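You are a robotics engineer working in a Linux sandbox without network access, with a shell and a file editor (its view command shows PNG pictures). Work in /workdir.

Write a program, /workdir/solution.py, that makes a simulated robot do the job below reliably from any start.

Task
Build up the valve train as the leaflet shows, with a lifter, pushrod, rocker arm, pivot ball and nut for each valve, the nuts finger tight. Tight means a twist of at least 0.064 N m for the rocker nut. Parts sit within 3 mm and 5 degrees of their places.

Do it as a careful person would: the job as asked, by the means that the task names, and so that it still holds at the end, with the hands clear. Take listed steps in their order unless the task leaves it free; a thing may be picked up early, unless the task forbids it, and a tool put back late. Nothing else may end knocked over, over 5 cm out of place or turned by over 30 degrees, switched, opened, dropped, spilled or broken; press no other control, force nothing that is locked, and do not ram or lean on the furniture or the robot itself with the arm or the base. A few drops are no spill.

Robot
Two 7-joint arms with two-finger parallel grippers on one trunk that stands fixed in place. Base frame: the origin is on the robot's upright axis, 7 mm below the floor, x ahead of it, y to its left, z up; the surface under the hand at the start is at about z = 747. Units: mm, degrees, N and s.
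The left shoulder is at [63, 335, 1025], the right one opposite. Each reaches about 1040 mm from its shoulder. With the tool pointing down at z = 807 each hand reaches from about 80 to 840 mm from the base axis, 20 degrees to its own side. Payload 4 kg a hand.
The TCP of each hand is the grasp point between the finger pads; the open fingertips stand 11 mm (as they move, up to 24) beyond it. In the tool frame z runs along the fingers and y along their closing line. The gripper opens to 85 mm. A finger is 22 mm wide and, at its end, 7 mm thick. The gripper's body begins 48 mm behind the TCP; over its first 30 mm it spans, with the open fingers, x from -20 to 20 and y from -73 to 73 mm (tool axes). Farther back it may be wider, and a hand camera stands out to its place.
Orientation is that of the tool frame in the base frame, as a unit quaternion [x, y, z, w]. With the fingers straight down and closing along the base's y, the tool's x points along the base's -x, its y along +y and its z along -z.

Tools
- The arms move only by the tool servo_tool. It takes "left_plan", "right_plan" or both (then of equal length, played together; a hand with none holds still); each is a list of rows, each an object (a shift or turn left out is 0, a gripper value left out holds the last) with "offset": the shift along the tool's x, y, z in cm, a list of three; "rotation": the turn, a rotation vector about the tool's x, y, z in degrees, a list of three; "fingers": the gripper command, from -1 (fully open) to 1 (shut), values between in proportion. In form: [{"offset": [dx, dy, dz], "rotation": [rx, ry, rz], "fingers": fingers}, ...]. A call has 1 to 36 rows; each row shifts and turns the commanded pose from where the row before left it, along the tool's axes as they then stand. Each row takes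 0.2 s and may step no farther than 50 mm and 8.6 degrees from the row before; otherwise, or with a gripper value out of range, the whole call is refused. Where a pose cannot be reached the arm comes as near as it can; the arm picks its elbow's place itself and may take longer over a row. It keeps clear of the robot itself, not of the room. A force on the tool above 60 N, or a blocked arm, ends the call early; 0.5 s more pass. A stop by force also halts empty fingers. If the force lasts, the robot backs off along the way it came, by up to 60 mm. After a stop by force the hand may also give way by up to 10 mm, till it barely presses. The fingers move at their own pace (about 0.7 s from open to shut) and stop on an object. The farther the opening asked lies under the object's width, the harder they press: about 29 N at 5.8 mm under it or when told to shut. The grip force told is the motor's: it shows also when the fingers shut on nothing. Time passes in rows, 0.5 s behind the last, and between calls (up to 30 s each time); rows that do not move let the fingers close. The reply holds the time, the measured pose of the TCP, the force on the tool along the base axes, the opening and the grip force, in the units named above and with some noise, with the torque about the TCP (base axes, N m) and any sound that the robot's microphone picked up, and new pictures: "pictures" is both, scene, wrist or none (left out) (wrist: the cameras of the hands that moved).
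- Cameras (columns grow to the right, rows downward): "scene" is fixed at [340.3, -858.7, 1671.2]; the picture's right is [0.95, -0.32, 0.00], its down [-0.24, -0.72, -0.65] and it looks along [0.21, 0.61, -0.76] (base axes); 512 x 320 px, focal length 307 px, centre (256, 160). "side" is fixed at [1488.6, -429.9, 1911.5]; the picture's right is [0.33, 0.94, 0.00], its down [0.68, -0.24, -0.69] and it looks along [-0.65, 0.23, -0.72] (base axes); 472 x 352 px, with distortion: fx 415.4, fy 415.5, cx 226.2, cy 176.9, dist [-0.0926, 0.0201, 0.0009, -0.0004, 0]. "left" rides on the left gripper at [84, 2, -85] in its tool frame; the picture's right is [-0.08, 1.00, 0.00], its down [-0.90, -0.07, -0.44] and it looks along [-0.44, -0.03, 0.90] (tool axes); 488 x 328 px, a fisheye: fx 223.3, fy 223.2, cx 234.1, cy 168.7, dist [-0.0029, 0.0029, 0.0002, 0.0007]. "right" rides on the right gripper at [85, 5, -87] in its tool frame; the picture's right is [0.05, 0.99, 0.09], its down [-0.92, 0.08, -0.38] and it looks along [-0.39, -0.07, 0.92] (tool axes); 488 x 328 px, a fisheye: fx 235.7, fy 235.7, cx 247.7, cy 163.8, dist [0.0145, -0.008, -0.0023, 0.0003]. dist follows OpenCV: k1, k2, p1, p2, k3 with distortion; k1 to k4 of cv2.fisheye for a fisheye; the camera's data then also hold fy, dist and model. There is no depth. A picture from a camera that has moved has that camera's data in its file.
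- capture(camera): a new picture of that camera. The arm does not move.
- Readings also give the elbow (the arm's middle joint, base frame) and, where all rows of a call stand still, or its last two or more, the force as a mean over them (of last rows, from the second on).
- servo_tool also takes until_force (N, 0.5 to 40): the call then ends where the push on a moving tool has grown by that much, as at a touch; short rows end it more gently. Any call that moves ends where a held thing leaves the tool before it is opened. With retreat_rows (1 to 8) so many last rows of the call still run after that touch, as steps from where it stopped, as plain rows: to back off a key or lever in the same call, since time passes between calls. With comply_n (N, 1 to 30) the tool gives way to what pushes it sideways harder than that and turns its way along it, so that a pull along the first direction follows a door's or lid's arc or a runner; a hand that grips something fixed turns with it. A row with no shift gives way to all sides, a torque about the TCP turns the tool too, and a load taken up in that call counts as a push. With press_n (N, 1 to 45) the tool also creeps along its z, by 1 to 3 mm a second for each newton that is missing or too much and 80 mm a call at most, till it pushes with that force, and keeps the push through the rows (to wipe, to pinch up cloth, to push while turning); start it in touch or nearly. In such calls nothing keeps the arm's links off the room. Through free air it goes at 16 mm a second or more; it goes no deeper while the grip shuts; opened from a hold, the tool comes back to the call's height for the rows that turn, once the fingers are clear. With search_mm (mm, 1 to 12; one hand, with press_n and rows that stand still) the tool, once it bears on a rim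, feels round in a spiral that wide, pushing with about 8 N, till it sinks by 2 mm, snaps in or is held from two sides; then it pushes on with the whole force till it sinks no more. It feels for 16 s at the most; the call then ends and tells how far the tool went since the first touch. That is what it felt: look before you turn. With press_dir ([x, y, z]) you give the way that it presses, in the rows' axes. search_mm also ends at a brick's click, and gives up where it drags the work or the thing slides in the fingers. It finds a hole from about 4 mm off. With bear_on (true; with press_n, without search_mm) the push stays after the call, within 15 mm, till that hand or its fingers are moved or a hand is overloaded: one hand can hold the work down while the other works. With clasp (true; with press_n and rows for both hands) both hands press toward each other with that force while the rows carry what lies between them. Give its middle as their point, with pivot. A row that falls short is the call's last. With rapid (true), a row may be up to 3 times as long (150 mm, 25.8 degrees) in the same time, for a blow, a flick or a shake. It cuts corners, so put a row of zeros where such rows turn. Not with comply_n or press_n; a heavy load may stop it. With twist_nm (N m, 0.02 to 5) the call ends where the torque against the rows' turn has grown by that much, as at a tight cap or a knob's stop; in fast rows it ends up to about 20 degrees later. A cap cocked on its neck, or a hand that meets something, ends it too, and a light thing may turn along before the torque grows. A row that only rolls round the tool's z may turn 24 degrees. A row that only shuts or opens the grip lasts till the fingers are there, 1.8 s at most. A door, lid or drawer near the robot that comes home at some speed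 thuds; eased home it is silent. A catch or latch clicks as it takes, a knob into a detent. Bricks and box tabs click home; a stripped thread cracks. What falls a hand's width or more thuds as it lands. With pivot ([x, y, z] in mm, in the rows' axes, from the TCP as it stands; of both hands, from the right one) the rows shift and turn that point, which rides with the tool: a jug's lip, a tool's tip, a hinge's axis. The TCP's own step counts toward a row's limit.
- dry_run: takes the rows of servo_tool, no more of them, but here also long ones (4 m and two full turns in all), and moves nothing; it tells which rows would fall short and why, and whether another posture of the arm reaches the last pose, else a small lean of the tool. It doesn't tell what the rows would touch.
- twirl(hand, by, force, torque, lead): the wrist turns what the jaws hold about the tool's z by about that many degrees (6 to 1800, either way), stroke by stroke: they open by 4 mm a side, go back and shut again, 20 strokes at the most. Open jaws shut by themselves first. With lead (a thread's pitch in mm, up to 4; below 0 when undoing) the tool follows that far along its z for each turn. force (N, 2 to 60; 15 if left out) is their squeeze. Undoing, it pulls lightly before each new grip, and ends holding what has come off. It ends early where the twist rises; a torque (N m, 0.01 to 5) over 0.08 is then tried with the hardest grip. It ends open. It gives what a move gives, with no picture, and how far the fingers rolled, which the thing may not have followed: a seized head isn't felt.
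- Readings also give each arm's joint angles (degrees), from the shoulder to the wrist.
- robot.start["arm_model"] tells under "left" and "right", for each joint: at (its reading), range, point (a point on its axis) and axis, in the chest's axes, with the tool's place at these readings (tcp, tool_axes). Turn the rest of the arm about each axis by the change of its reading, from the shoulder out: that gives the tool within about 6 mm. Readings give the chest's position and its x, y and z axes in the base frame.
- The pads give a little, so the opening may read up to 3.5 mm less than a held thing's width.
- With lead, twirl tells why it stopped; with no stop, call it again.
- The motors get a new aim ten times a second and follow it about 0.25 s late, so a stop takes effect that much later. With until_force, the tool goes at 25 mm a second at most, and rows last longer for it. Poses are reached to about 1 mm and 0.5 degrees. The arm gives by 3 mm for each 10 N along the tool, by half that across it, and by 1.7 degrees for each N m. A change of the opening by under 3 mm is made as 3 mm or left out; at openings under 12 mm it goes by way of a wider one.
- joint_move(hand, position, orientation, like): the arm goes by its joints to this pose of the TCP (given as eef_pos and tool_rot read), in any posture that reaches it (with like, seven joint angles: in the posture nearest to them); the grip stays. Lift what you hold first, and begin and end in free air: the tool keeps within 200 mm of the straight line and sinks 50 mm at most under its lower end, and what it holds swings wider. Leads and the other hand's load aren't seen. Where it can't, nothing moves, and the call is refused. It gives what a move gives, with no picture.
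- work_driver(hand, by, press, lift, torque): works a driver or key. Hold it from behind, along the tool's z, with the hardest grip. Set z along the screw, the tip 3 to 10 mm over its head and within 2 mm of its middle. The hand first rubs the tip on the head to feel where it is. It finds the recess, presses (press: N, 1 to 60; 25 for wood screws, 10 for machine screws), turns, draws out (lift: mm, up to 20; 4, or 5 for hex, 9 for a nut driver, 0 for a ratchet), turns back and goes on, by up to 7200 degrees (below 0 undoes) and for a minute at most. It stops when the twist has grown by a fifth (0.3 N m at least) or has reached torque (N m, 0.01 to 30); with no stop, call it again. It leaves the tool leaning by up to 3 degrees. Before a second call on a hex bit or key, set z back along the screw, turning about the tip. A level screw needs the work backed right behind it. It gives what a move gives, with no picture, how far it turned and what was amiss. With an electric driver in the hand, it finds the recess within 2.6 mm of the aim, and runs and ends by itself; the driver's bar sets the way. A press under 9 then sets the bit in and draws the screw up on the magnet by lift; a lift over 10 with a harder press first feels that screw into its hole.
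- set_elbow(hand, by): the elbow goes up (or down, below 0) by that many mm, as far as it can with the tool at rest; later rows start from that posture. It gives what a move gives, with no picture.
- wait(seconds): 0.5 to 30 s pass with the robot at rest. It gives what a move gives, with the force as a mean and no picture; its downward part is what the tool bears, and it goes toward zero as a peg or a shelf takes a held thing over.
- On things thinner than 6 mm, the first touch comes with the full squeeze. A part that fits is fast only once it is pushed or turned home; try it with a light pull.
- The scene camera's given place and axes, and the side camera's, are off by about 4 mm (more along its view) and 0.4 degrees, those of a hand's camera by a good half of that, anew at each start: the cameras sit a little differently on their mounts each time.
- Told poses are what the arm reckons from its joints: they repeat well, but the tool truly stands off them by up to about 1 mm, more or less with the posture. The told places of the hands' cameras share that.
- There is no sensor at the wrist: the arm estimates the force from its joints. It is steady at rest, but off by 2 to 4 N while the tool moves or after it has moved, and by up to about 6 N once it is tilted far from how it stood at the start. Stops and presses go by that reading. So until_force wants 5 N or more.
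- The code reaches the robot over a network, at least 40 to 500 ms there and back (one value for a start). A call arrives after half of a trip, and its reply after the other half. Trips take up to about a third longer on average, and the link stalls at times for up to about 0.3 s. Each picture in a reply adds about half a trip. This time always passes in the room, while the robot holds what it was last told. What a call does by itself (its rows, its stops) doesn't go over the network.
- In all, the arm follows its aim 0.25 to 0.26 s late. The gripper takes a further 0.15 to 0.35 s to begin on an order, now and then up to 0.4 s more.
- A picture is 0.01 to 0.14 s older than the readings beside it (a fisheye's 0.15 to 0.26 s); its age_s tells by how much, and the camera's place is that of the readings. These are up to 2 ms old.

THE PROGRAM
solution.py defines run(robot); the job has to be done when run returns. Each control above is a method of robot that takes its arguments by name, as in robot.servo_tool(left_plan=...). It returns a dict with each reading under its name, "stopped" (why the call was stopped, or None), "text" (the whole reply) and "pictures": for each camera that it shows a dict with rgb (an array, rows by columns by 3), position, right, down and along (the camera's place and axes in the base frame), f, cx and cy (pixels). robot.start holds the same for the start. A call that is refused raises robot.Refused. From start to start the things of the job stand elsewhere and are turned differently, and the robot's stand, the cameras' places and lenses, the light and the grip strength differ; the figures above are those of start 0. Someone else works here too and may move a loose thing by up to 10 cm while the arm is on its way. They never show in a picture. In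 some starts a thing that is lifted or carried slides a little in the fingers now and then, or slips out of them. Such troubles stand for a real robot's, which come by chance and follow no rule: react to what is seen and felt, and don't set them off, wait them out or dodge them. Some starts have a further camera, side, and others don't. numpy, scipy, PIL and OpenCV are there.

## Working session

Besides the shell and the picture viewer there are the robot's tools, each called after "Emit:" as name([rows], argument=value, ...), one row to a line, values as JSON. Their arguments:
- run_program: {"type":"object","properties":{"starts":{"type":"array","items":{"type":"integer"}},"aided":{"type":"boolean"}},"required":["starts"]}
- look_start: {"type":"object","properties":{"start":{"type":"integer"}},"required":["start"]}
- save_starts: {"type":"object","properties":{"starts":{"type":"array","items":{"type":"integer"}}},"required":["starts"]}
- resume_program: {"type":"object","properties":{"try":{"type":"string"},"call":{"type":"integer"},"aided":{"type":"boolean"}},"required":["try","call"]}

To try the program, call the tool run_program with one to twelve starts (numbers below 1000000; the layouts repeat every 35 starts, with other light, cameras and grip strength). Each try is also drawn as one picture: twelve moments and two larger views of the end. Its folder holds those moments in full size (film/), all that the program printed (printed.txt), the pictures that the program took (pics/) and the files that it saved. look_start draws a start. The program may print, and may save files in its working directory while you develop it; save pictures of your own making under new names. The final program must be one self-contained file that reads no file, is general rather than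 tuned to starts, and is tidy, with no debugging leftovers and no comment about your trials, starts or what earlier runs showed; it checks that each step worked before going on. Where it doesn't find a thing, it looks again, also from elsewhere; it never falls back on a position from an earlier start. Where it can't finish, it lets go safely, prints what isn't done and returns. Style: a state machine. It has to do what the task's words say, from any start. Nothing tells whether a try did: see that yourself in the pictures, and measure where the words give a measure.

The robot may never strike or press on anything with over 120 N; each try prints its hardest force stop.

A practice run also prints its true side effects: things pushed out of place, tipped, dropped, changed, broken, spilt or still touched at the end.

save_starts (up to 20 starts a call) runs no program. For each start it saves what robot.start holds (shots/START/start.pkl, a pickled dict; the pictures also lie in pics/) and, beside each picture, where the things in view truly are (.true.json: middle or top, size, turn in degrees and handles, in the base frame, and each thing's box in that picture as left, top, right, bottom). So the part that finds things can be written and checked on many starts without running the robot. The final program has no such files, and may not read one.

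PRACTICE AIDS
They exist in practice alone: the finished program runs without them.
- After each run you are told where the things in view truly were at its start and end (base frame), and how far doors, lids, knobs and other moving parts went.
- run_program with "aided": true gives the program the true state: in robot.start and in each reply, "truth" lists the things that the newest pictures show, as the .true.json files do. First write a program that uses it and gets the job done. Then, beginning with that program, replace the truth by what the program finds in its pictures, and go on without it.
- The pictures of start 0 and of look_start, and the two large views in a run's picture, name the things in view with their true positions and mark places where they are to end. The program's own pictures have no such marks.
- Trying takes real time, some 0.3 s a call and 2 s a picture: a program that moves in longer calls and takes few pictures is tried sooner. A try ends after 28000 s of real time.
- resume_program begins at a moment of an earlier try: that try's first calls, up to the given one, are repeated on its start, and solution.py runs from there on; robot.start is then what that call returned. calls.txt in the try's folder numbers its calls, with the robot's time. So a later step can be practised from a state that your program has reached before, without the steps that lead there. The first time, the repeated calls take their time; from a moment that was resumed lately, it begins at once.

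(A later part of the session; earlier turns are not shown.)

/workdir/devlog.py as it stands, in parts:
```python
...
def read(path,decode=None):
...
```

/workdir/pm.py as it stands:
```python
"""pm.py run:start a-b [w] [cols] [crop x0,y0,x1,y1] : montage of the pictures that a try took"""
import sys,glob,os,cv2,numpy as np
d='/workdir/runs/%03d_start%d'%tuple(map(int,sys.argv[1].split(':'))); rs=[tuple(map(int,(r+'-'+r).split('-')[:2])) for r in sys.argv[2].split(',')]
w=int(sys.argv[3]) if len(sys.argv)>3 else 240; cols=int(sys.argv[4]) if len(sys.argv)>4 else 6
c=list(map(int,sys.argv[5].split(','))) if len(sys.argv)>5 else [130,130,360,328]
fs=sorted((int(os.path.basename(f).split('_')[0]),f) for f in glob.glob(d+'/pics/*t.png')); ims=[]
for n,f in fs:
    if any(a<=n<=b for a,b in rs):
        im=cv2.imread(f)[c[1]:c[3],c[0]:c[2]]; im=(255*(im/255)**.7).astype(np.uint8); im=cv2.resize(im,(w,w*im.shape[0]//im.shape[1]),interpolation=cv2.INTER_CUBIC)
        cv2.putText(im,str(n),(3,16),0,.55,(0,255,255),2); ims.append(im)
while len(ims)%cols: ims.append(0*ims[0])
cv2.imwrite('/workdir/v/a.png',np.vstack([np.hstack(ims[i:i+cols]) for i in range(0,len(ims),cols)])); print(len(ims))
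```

View /workdir/runs/059_start172/film.png

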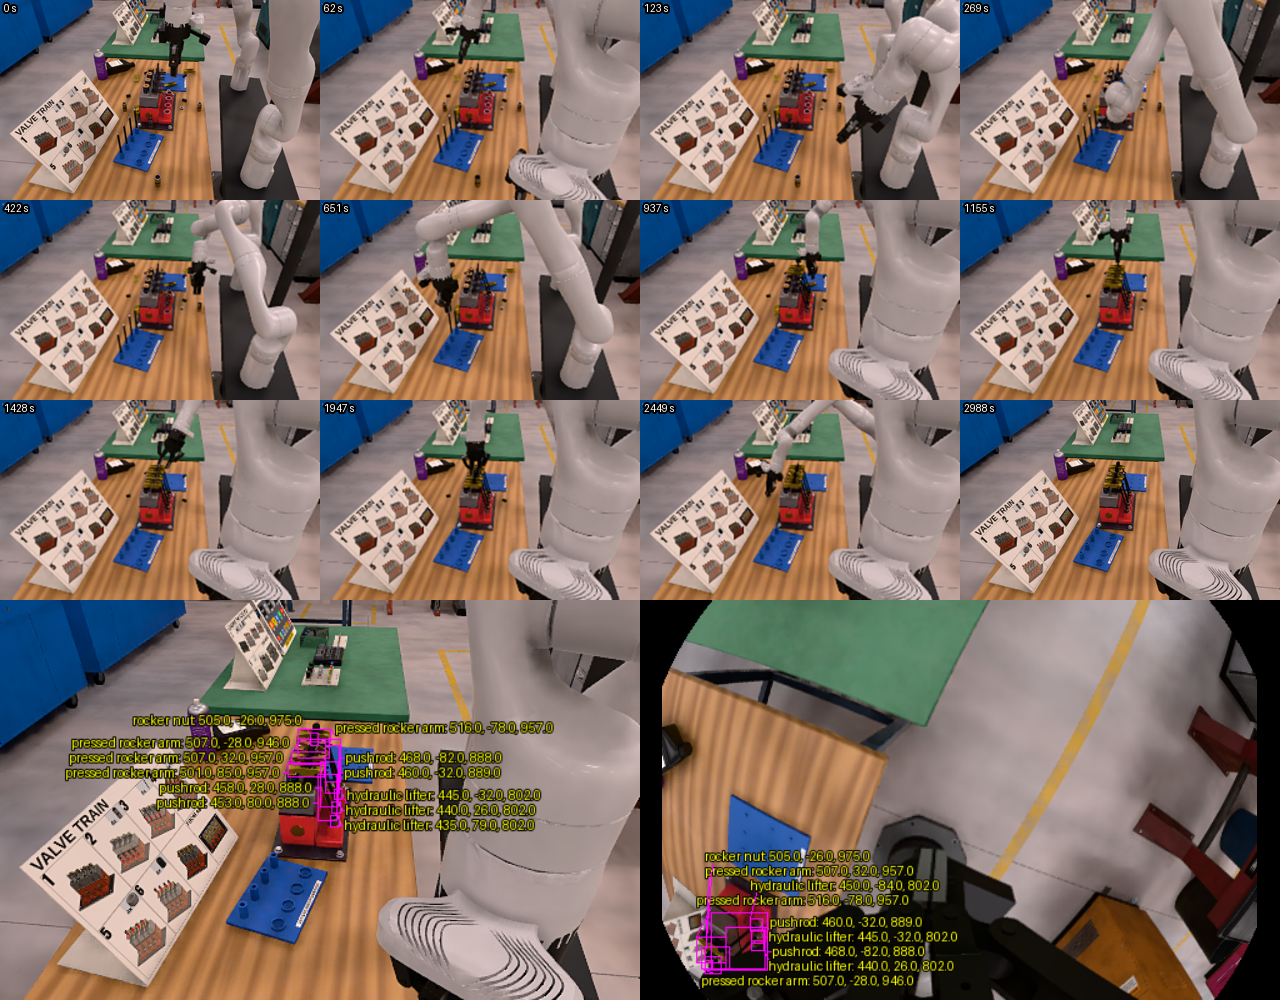

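```bash
cd /workdir; python pm.py 59:172 690-992 256 6 130,90,360,290; cp v/a.png v/b172.png
python - <<'E'
import glob,os,cv2,numpy as np
ims=[]
for d in ['059_start199','059_start167','059_start169','059_start170','059_start171','059_start172','059_start173','059_start174','059_start175','060_start176','060_start177','060_start178']:
    fs=sorted((int(os.path.basename(f).split('_')[0]),f) for f in glob.glob('runs/'+d+'/pics/*t.png'))
    im=cv2.imread(fs[-1][1])[75:265,130:360]; im=(255*(im/255)**.7).astype(np.uint8)
    im=cv2.resize(im,(400,330),interpolation=cv2.INTER_CUBIC); cv2.putText(im,d[9:],(3,20),0,.7,(0,255,255),2); ims.append(im)
    print(d, open('runs/'+d+'/printed.txt').read().strip().split('\n')[-1])
cv2.imwrite('v/ends.png',np.vstack([np.hstack(ims[i:i+4]) for i in range(0,12,4)]))
E
```

```text
36
059_start199 Done: every part is in its place, and every nut is down and finger tight
059_start167 Done: every part is in its place, and every nut is down and finger tight
059_start169 Done: every part is in its place, and every nut is down and finger tight
059_start170 Done: every part is in its place, and every nut is down and finger tight
059_start171 Done: every part is in its place, and every nut is down and finger tight
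059_start172 Not done: 1 x rocker arm not seen square under a tight nut
059_start173 Done: every part is in its place, and every nut is down and finger tight
059_start174 Done: every part is in its place, and every nut is down and finger tight
059_start175 Done: every part is in its place, and every nut is down and finger tight
060_start176 Done: every part is in its place, and every nut is down and finger tight
060_start177 Done: every part is in its place, and every nut is down and finger tight
060_start178 Done: every part is in its place, and every nut is down and finger tight
```

View /workdir/v/b172.png

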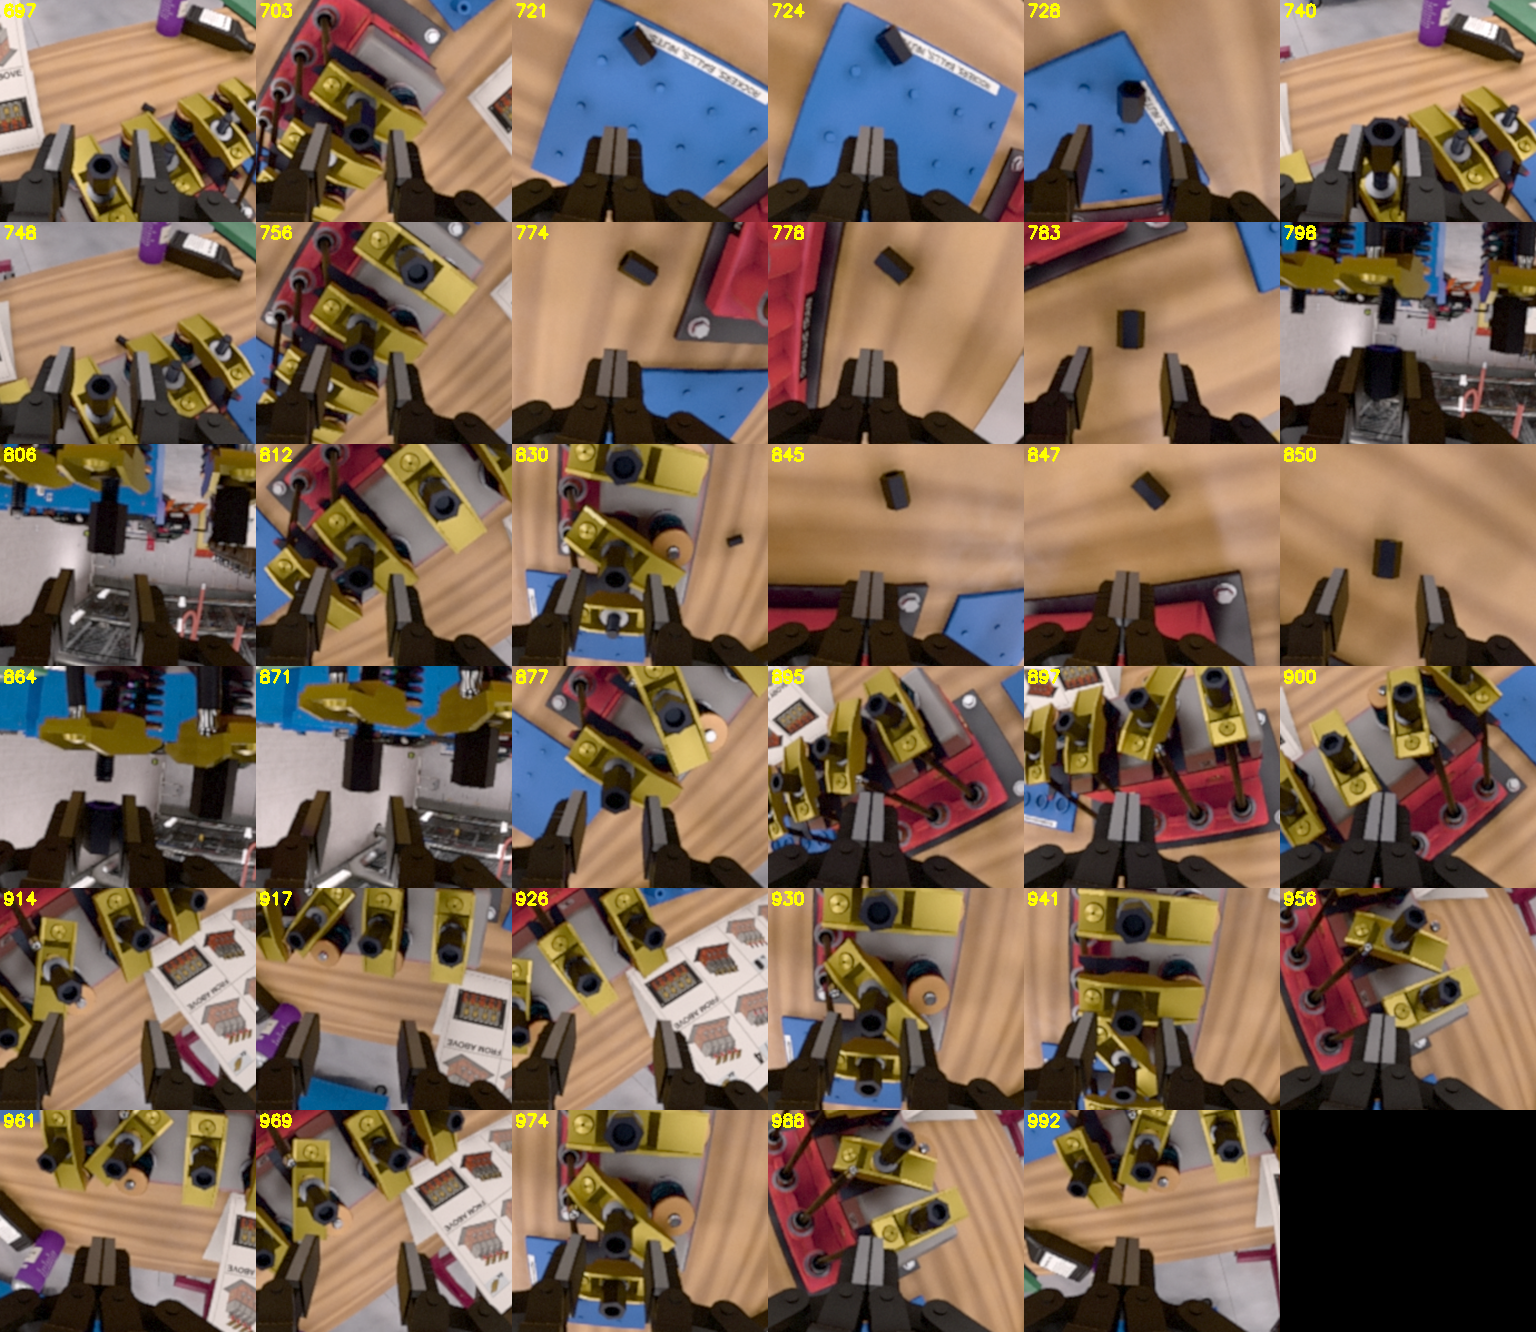

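View /workdir/v/ends.png

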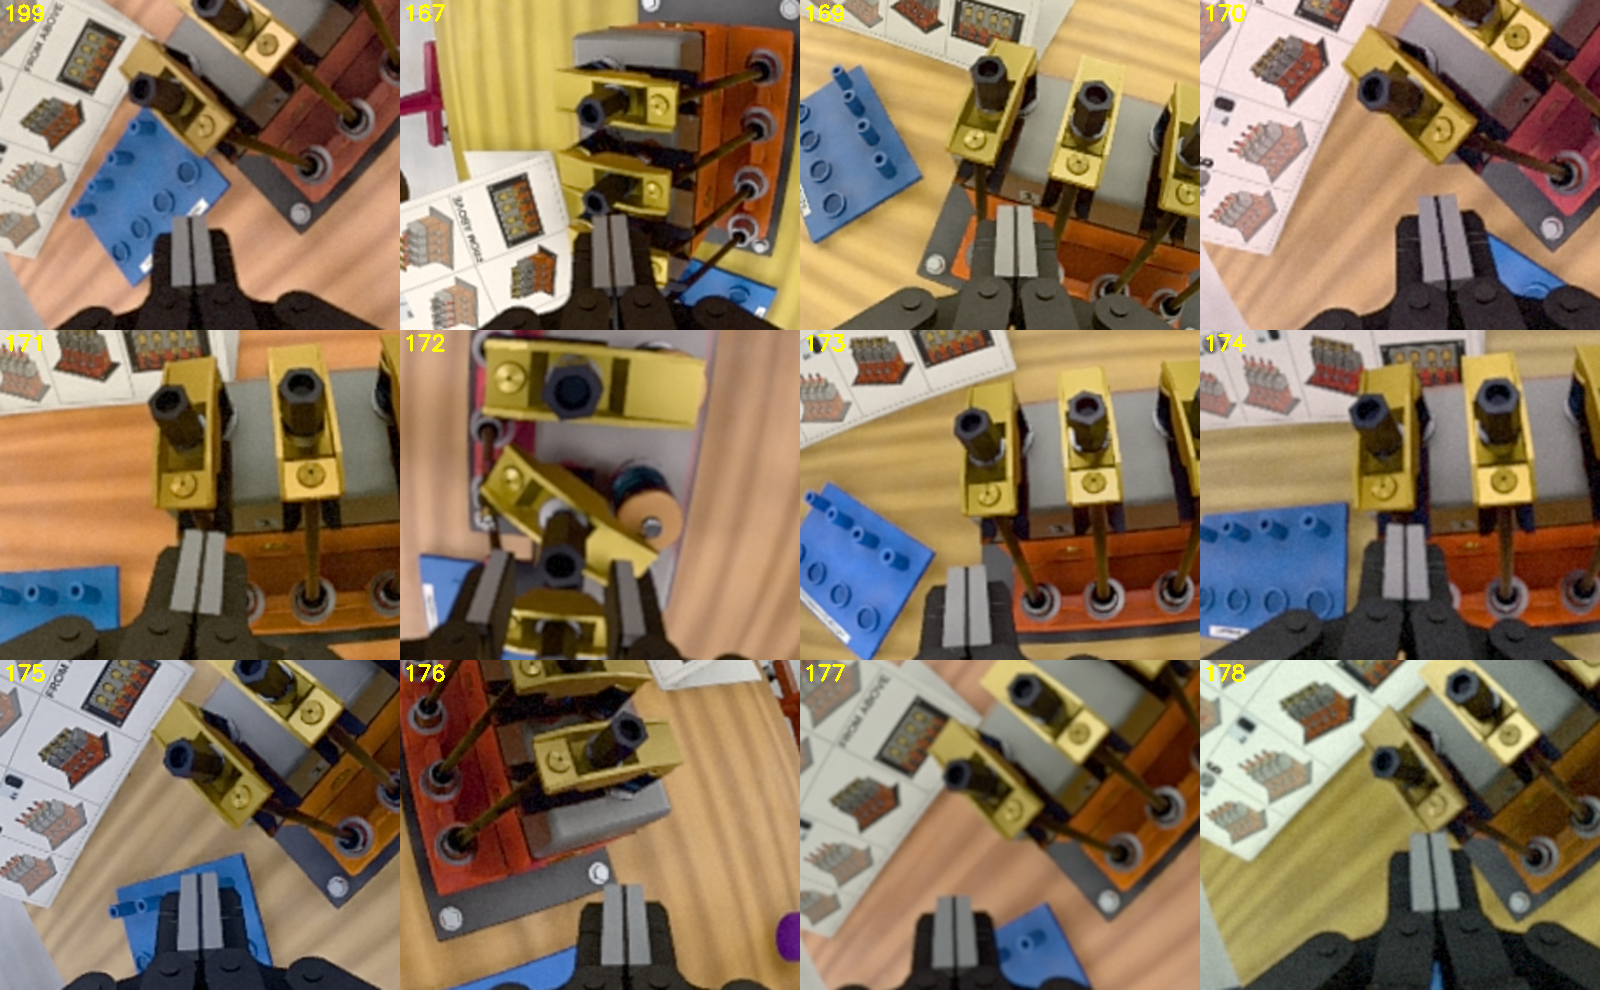

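```bash
cd /workdir; for d in 059_start199 059_start167 059_start168 059_start169 059_start170 059_start171 059_start172 059_start173 059_start174 059_start175 060_start176 060_start177 060_start178; do echo "== $d $(cmp -s runs/$d/solution.py solution.py && echo same)"; cut -c1-125 runs/$d/printed.txt | grep -v '^Done'; done
echo; grep -nE 'note\(|inject|# dev|open\(|pickle|truth|imwrite|traceback' solution.py; awk 'length>120' solution.py | wc -l; grep -nE '^(import|from) ' solution.py; python -m py_compile solution.py && echo compiles
python pm.py 59:172 748,756,798,806,812,830 500 3 130,70,380,290
```

```text
== 059_start199 same
PICK: the fingers met something above the pushrod
PICK: the fingers stand 0 mm apart on a part 8 mm wide
== 059_start167 same
== 059_start168 same
FIT: the right hand fell short: stopped in row 8 (right hand): the held thing left the tool; the commanded pose is now the me
FIT: the right hand fell short: stopped in row 4 (right hand): the held thing left the tool; the commanded pose is now the me
Not done: 1 x nut not put on
Not done: 4 x rocker arm not seen square under a tight nut
== 059_start169 same
== 059_start170 same
== 059_start171 same
FIT: the right hand fell short: stopped in row 2 (right hand): the held thing left the tool; the commanded pose is now the me
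SET_DOWN: the right hand fell short: stopped in row 2 (right hand): the held thing left the tool; the commanded pose is now t
== 059_start172 same
TIGHTEN: the nut is not down and tight
SQUARE: the rocker arm of valve 2 does not show square
SQUARE: the rocker arm of valve 3 does not show square
SQUARE: the rocker arm of valve 2 does not show square
SQUARE: the rocker arm of valve 2 does not show square
Not done: 1 x rocker arm not seen square under a tight nut
== 059_start173 same
FIT: the left hand fell short: stopped in row 2 (left hand): the held thing left the tool; the commanded pose is now the meas
== 059_start174 same
FIT: the left hand fell short: stopped (left hand): the held thing left the tool; the commanded pose is now the measured one
PICK: the left hand fell short: stopped in row 4 (left hand): the held thing left the tool; the commanded pose is now the mea
PICK: the pushrod is no longer where it was
PICK: the pushrod is no longer where it was
PICK: the left hand fell short: stopped in row 10 (left hand): the held thing left the tool; the commanded pose is now the me
PICK: the pushrod is no longer where it was
PICK: the fingers stand 0 mm apart on a part 8 mm wide
PICK: the left hand fell short: stopped in row 13 (left hand): the held thing left the tool; the commanded pose is now the me
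PICK: the rocker arm is no longer where it was
FIT: the right hand fell short: stopped in row 6 (right hand): the held thing left the tool; the commanded pose is now the me
FIT: the right hand fell short: stopped in row 5 (right hand): the held thing left the tool; the commanded pose is now the me
FIT: the pivot ball does not show in the fingers as it was taken
FIT: the pivot ball has turned in the fingers
== 059_start175 same
FIT: the left hand fell short: stopped in row 2 (left hand): the held thing left the tool; the commanded pose is now the meas
FIT: the right hand fell short: stopped (right hand): the held thing left the tool; the commanded pose is now the measured on
FIT: the right hand fell short: stopped (right hand): the held thing left the tool; the commanded pose is now the measured on
== 060_start176 same
FIT: the left hand fell short: stopped in row 3 (left hand): the held thing left the tool; the commanded pose is now the meas
SQUARE: the rocker arm of valve 1 does not show square
== 060_start177 same
PICK: the pivot ball is no longer where it was
== 060_start178 same

0
6:import contextlib
7:import copy
8:import enum
9:import functools
10:import heapq
11:import itertools
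12:from dataclasses import dataclass, replace
14:import cv2
15:import numpy as np
16:from scipy import ndimage
17:from scipy.spatial import ConvexHull
18:from scipy.spatial.transform import Rotation
compiles
6
```

View /workdir/v/a.png

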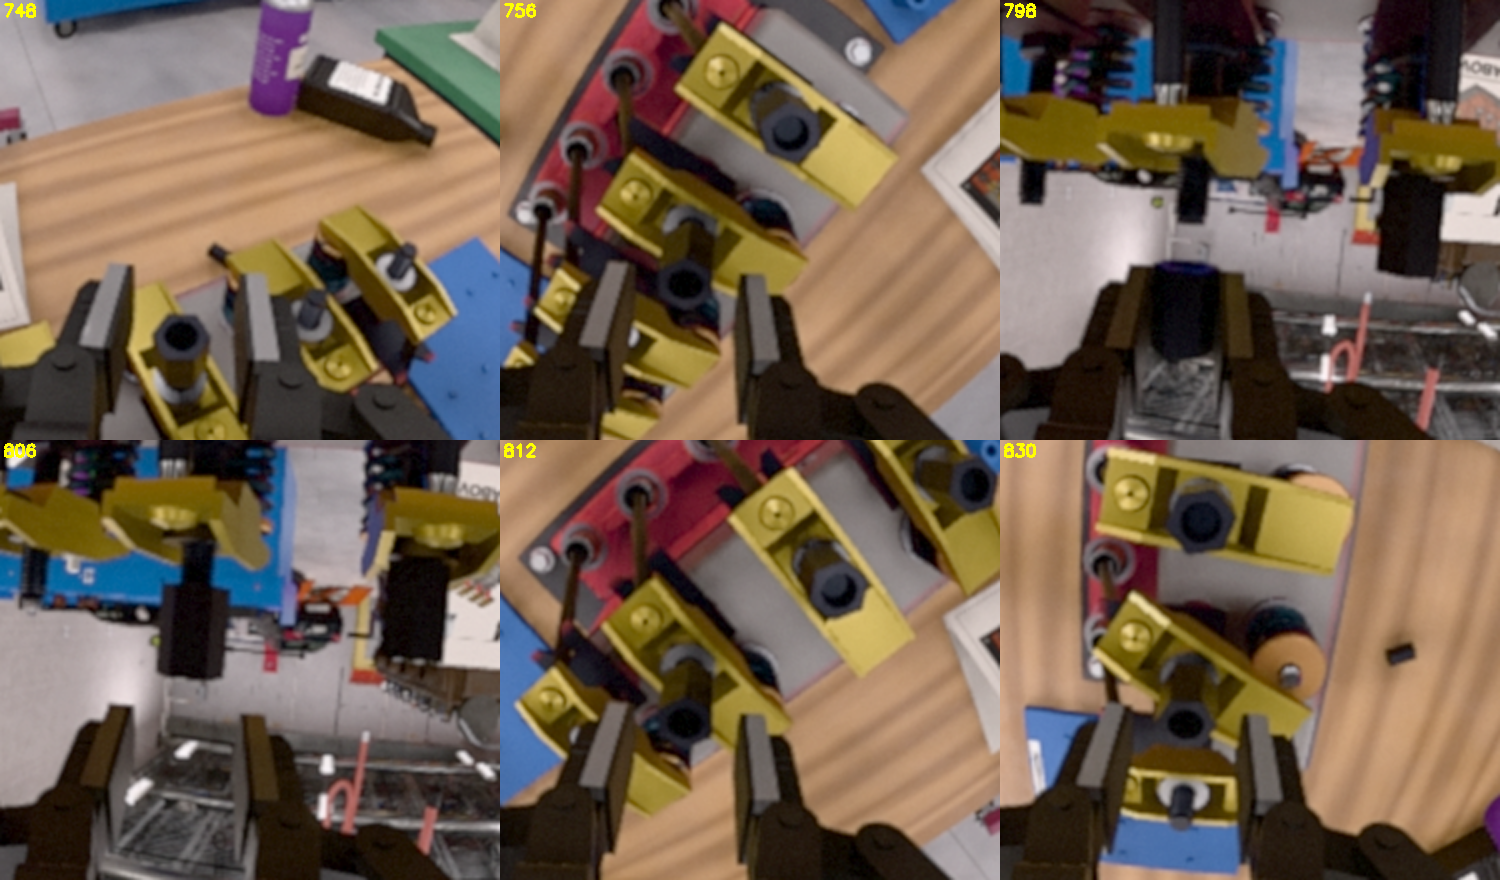

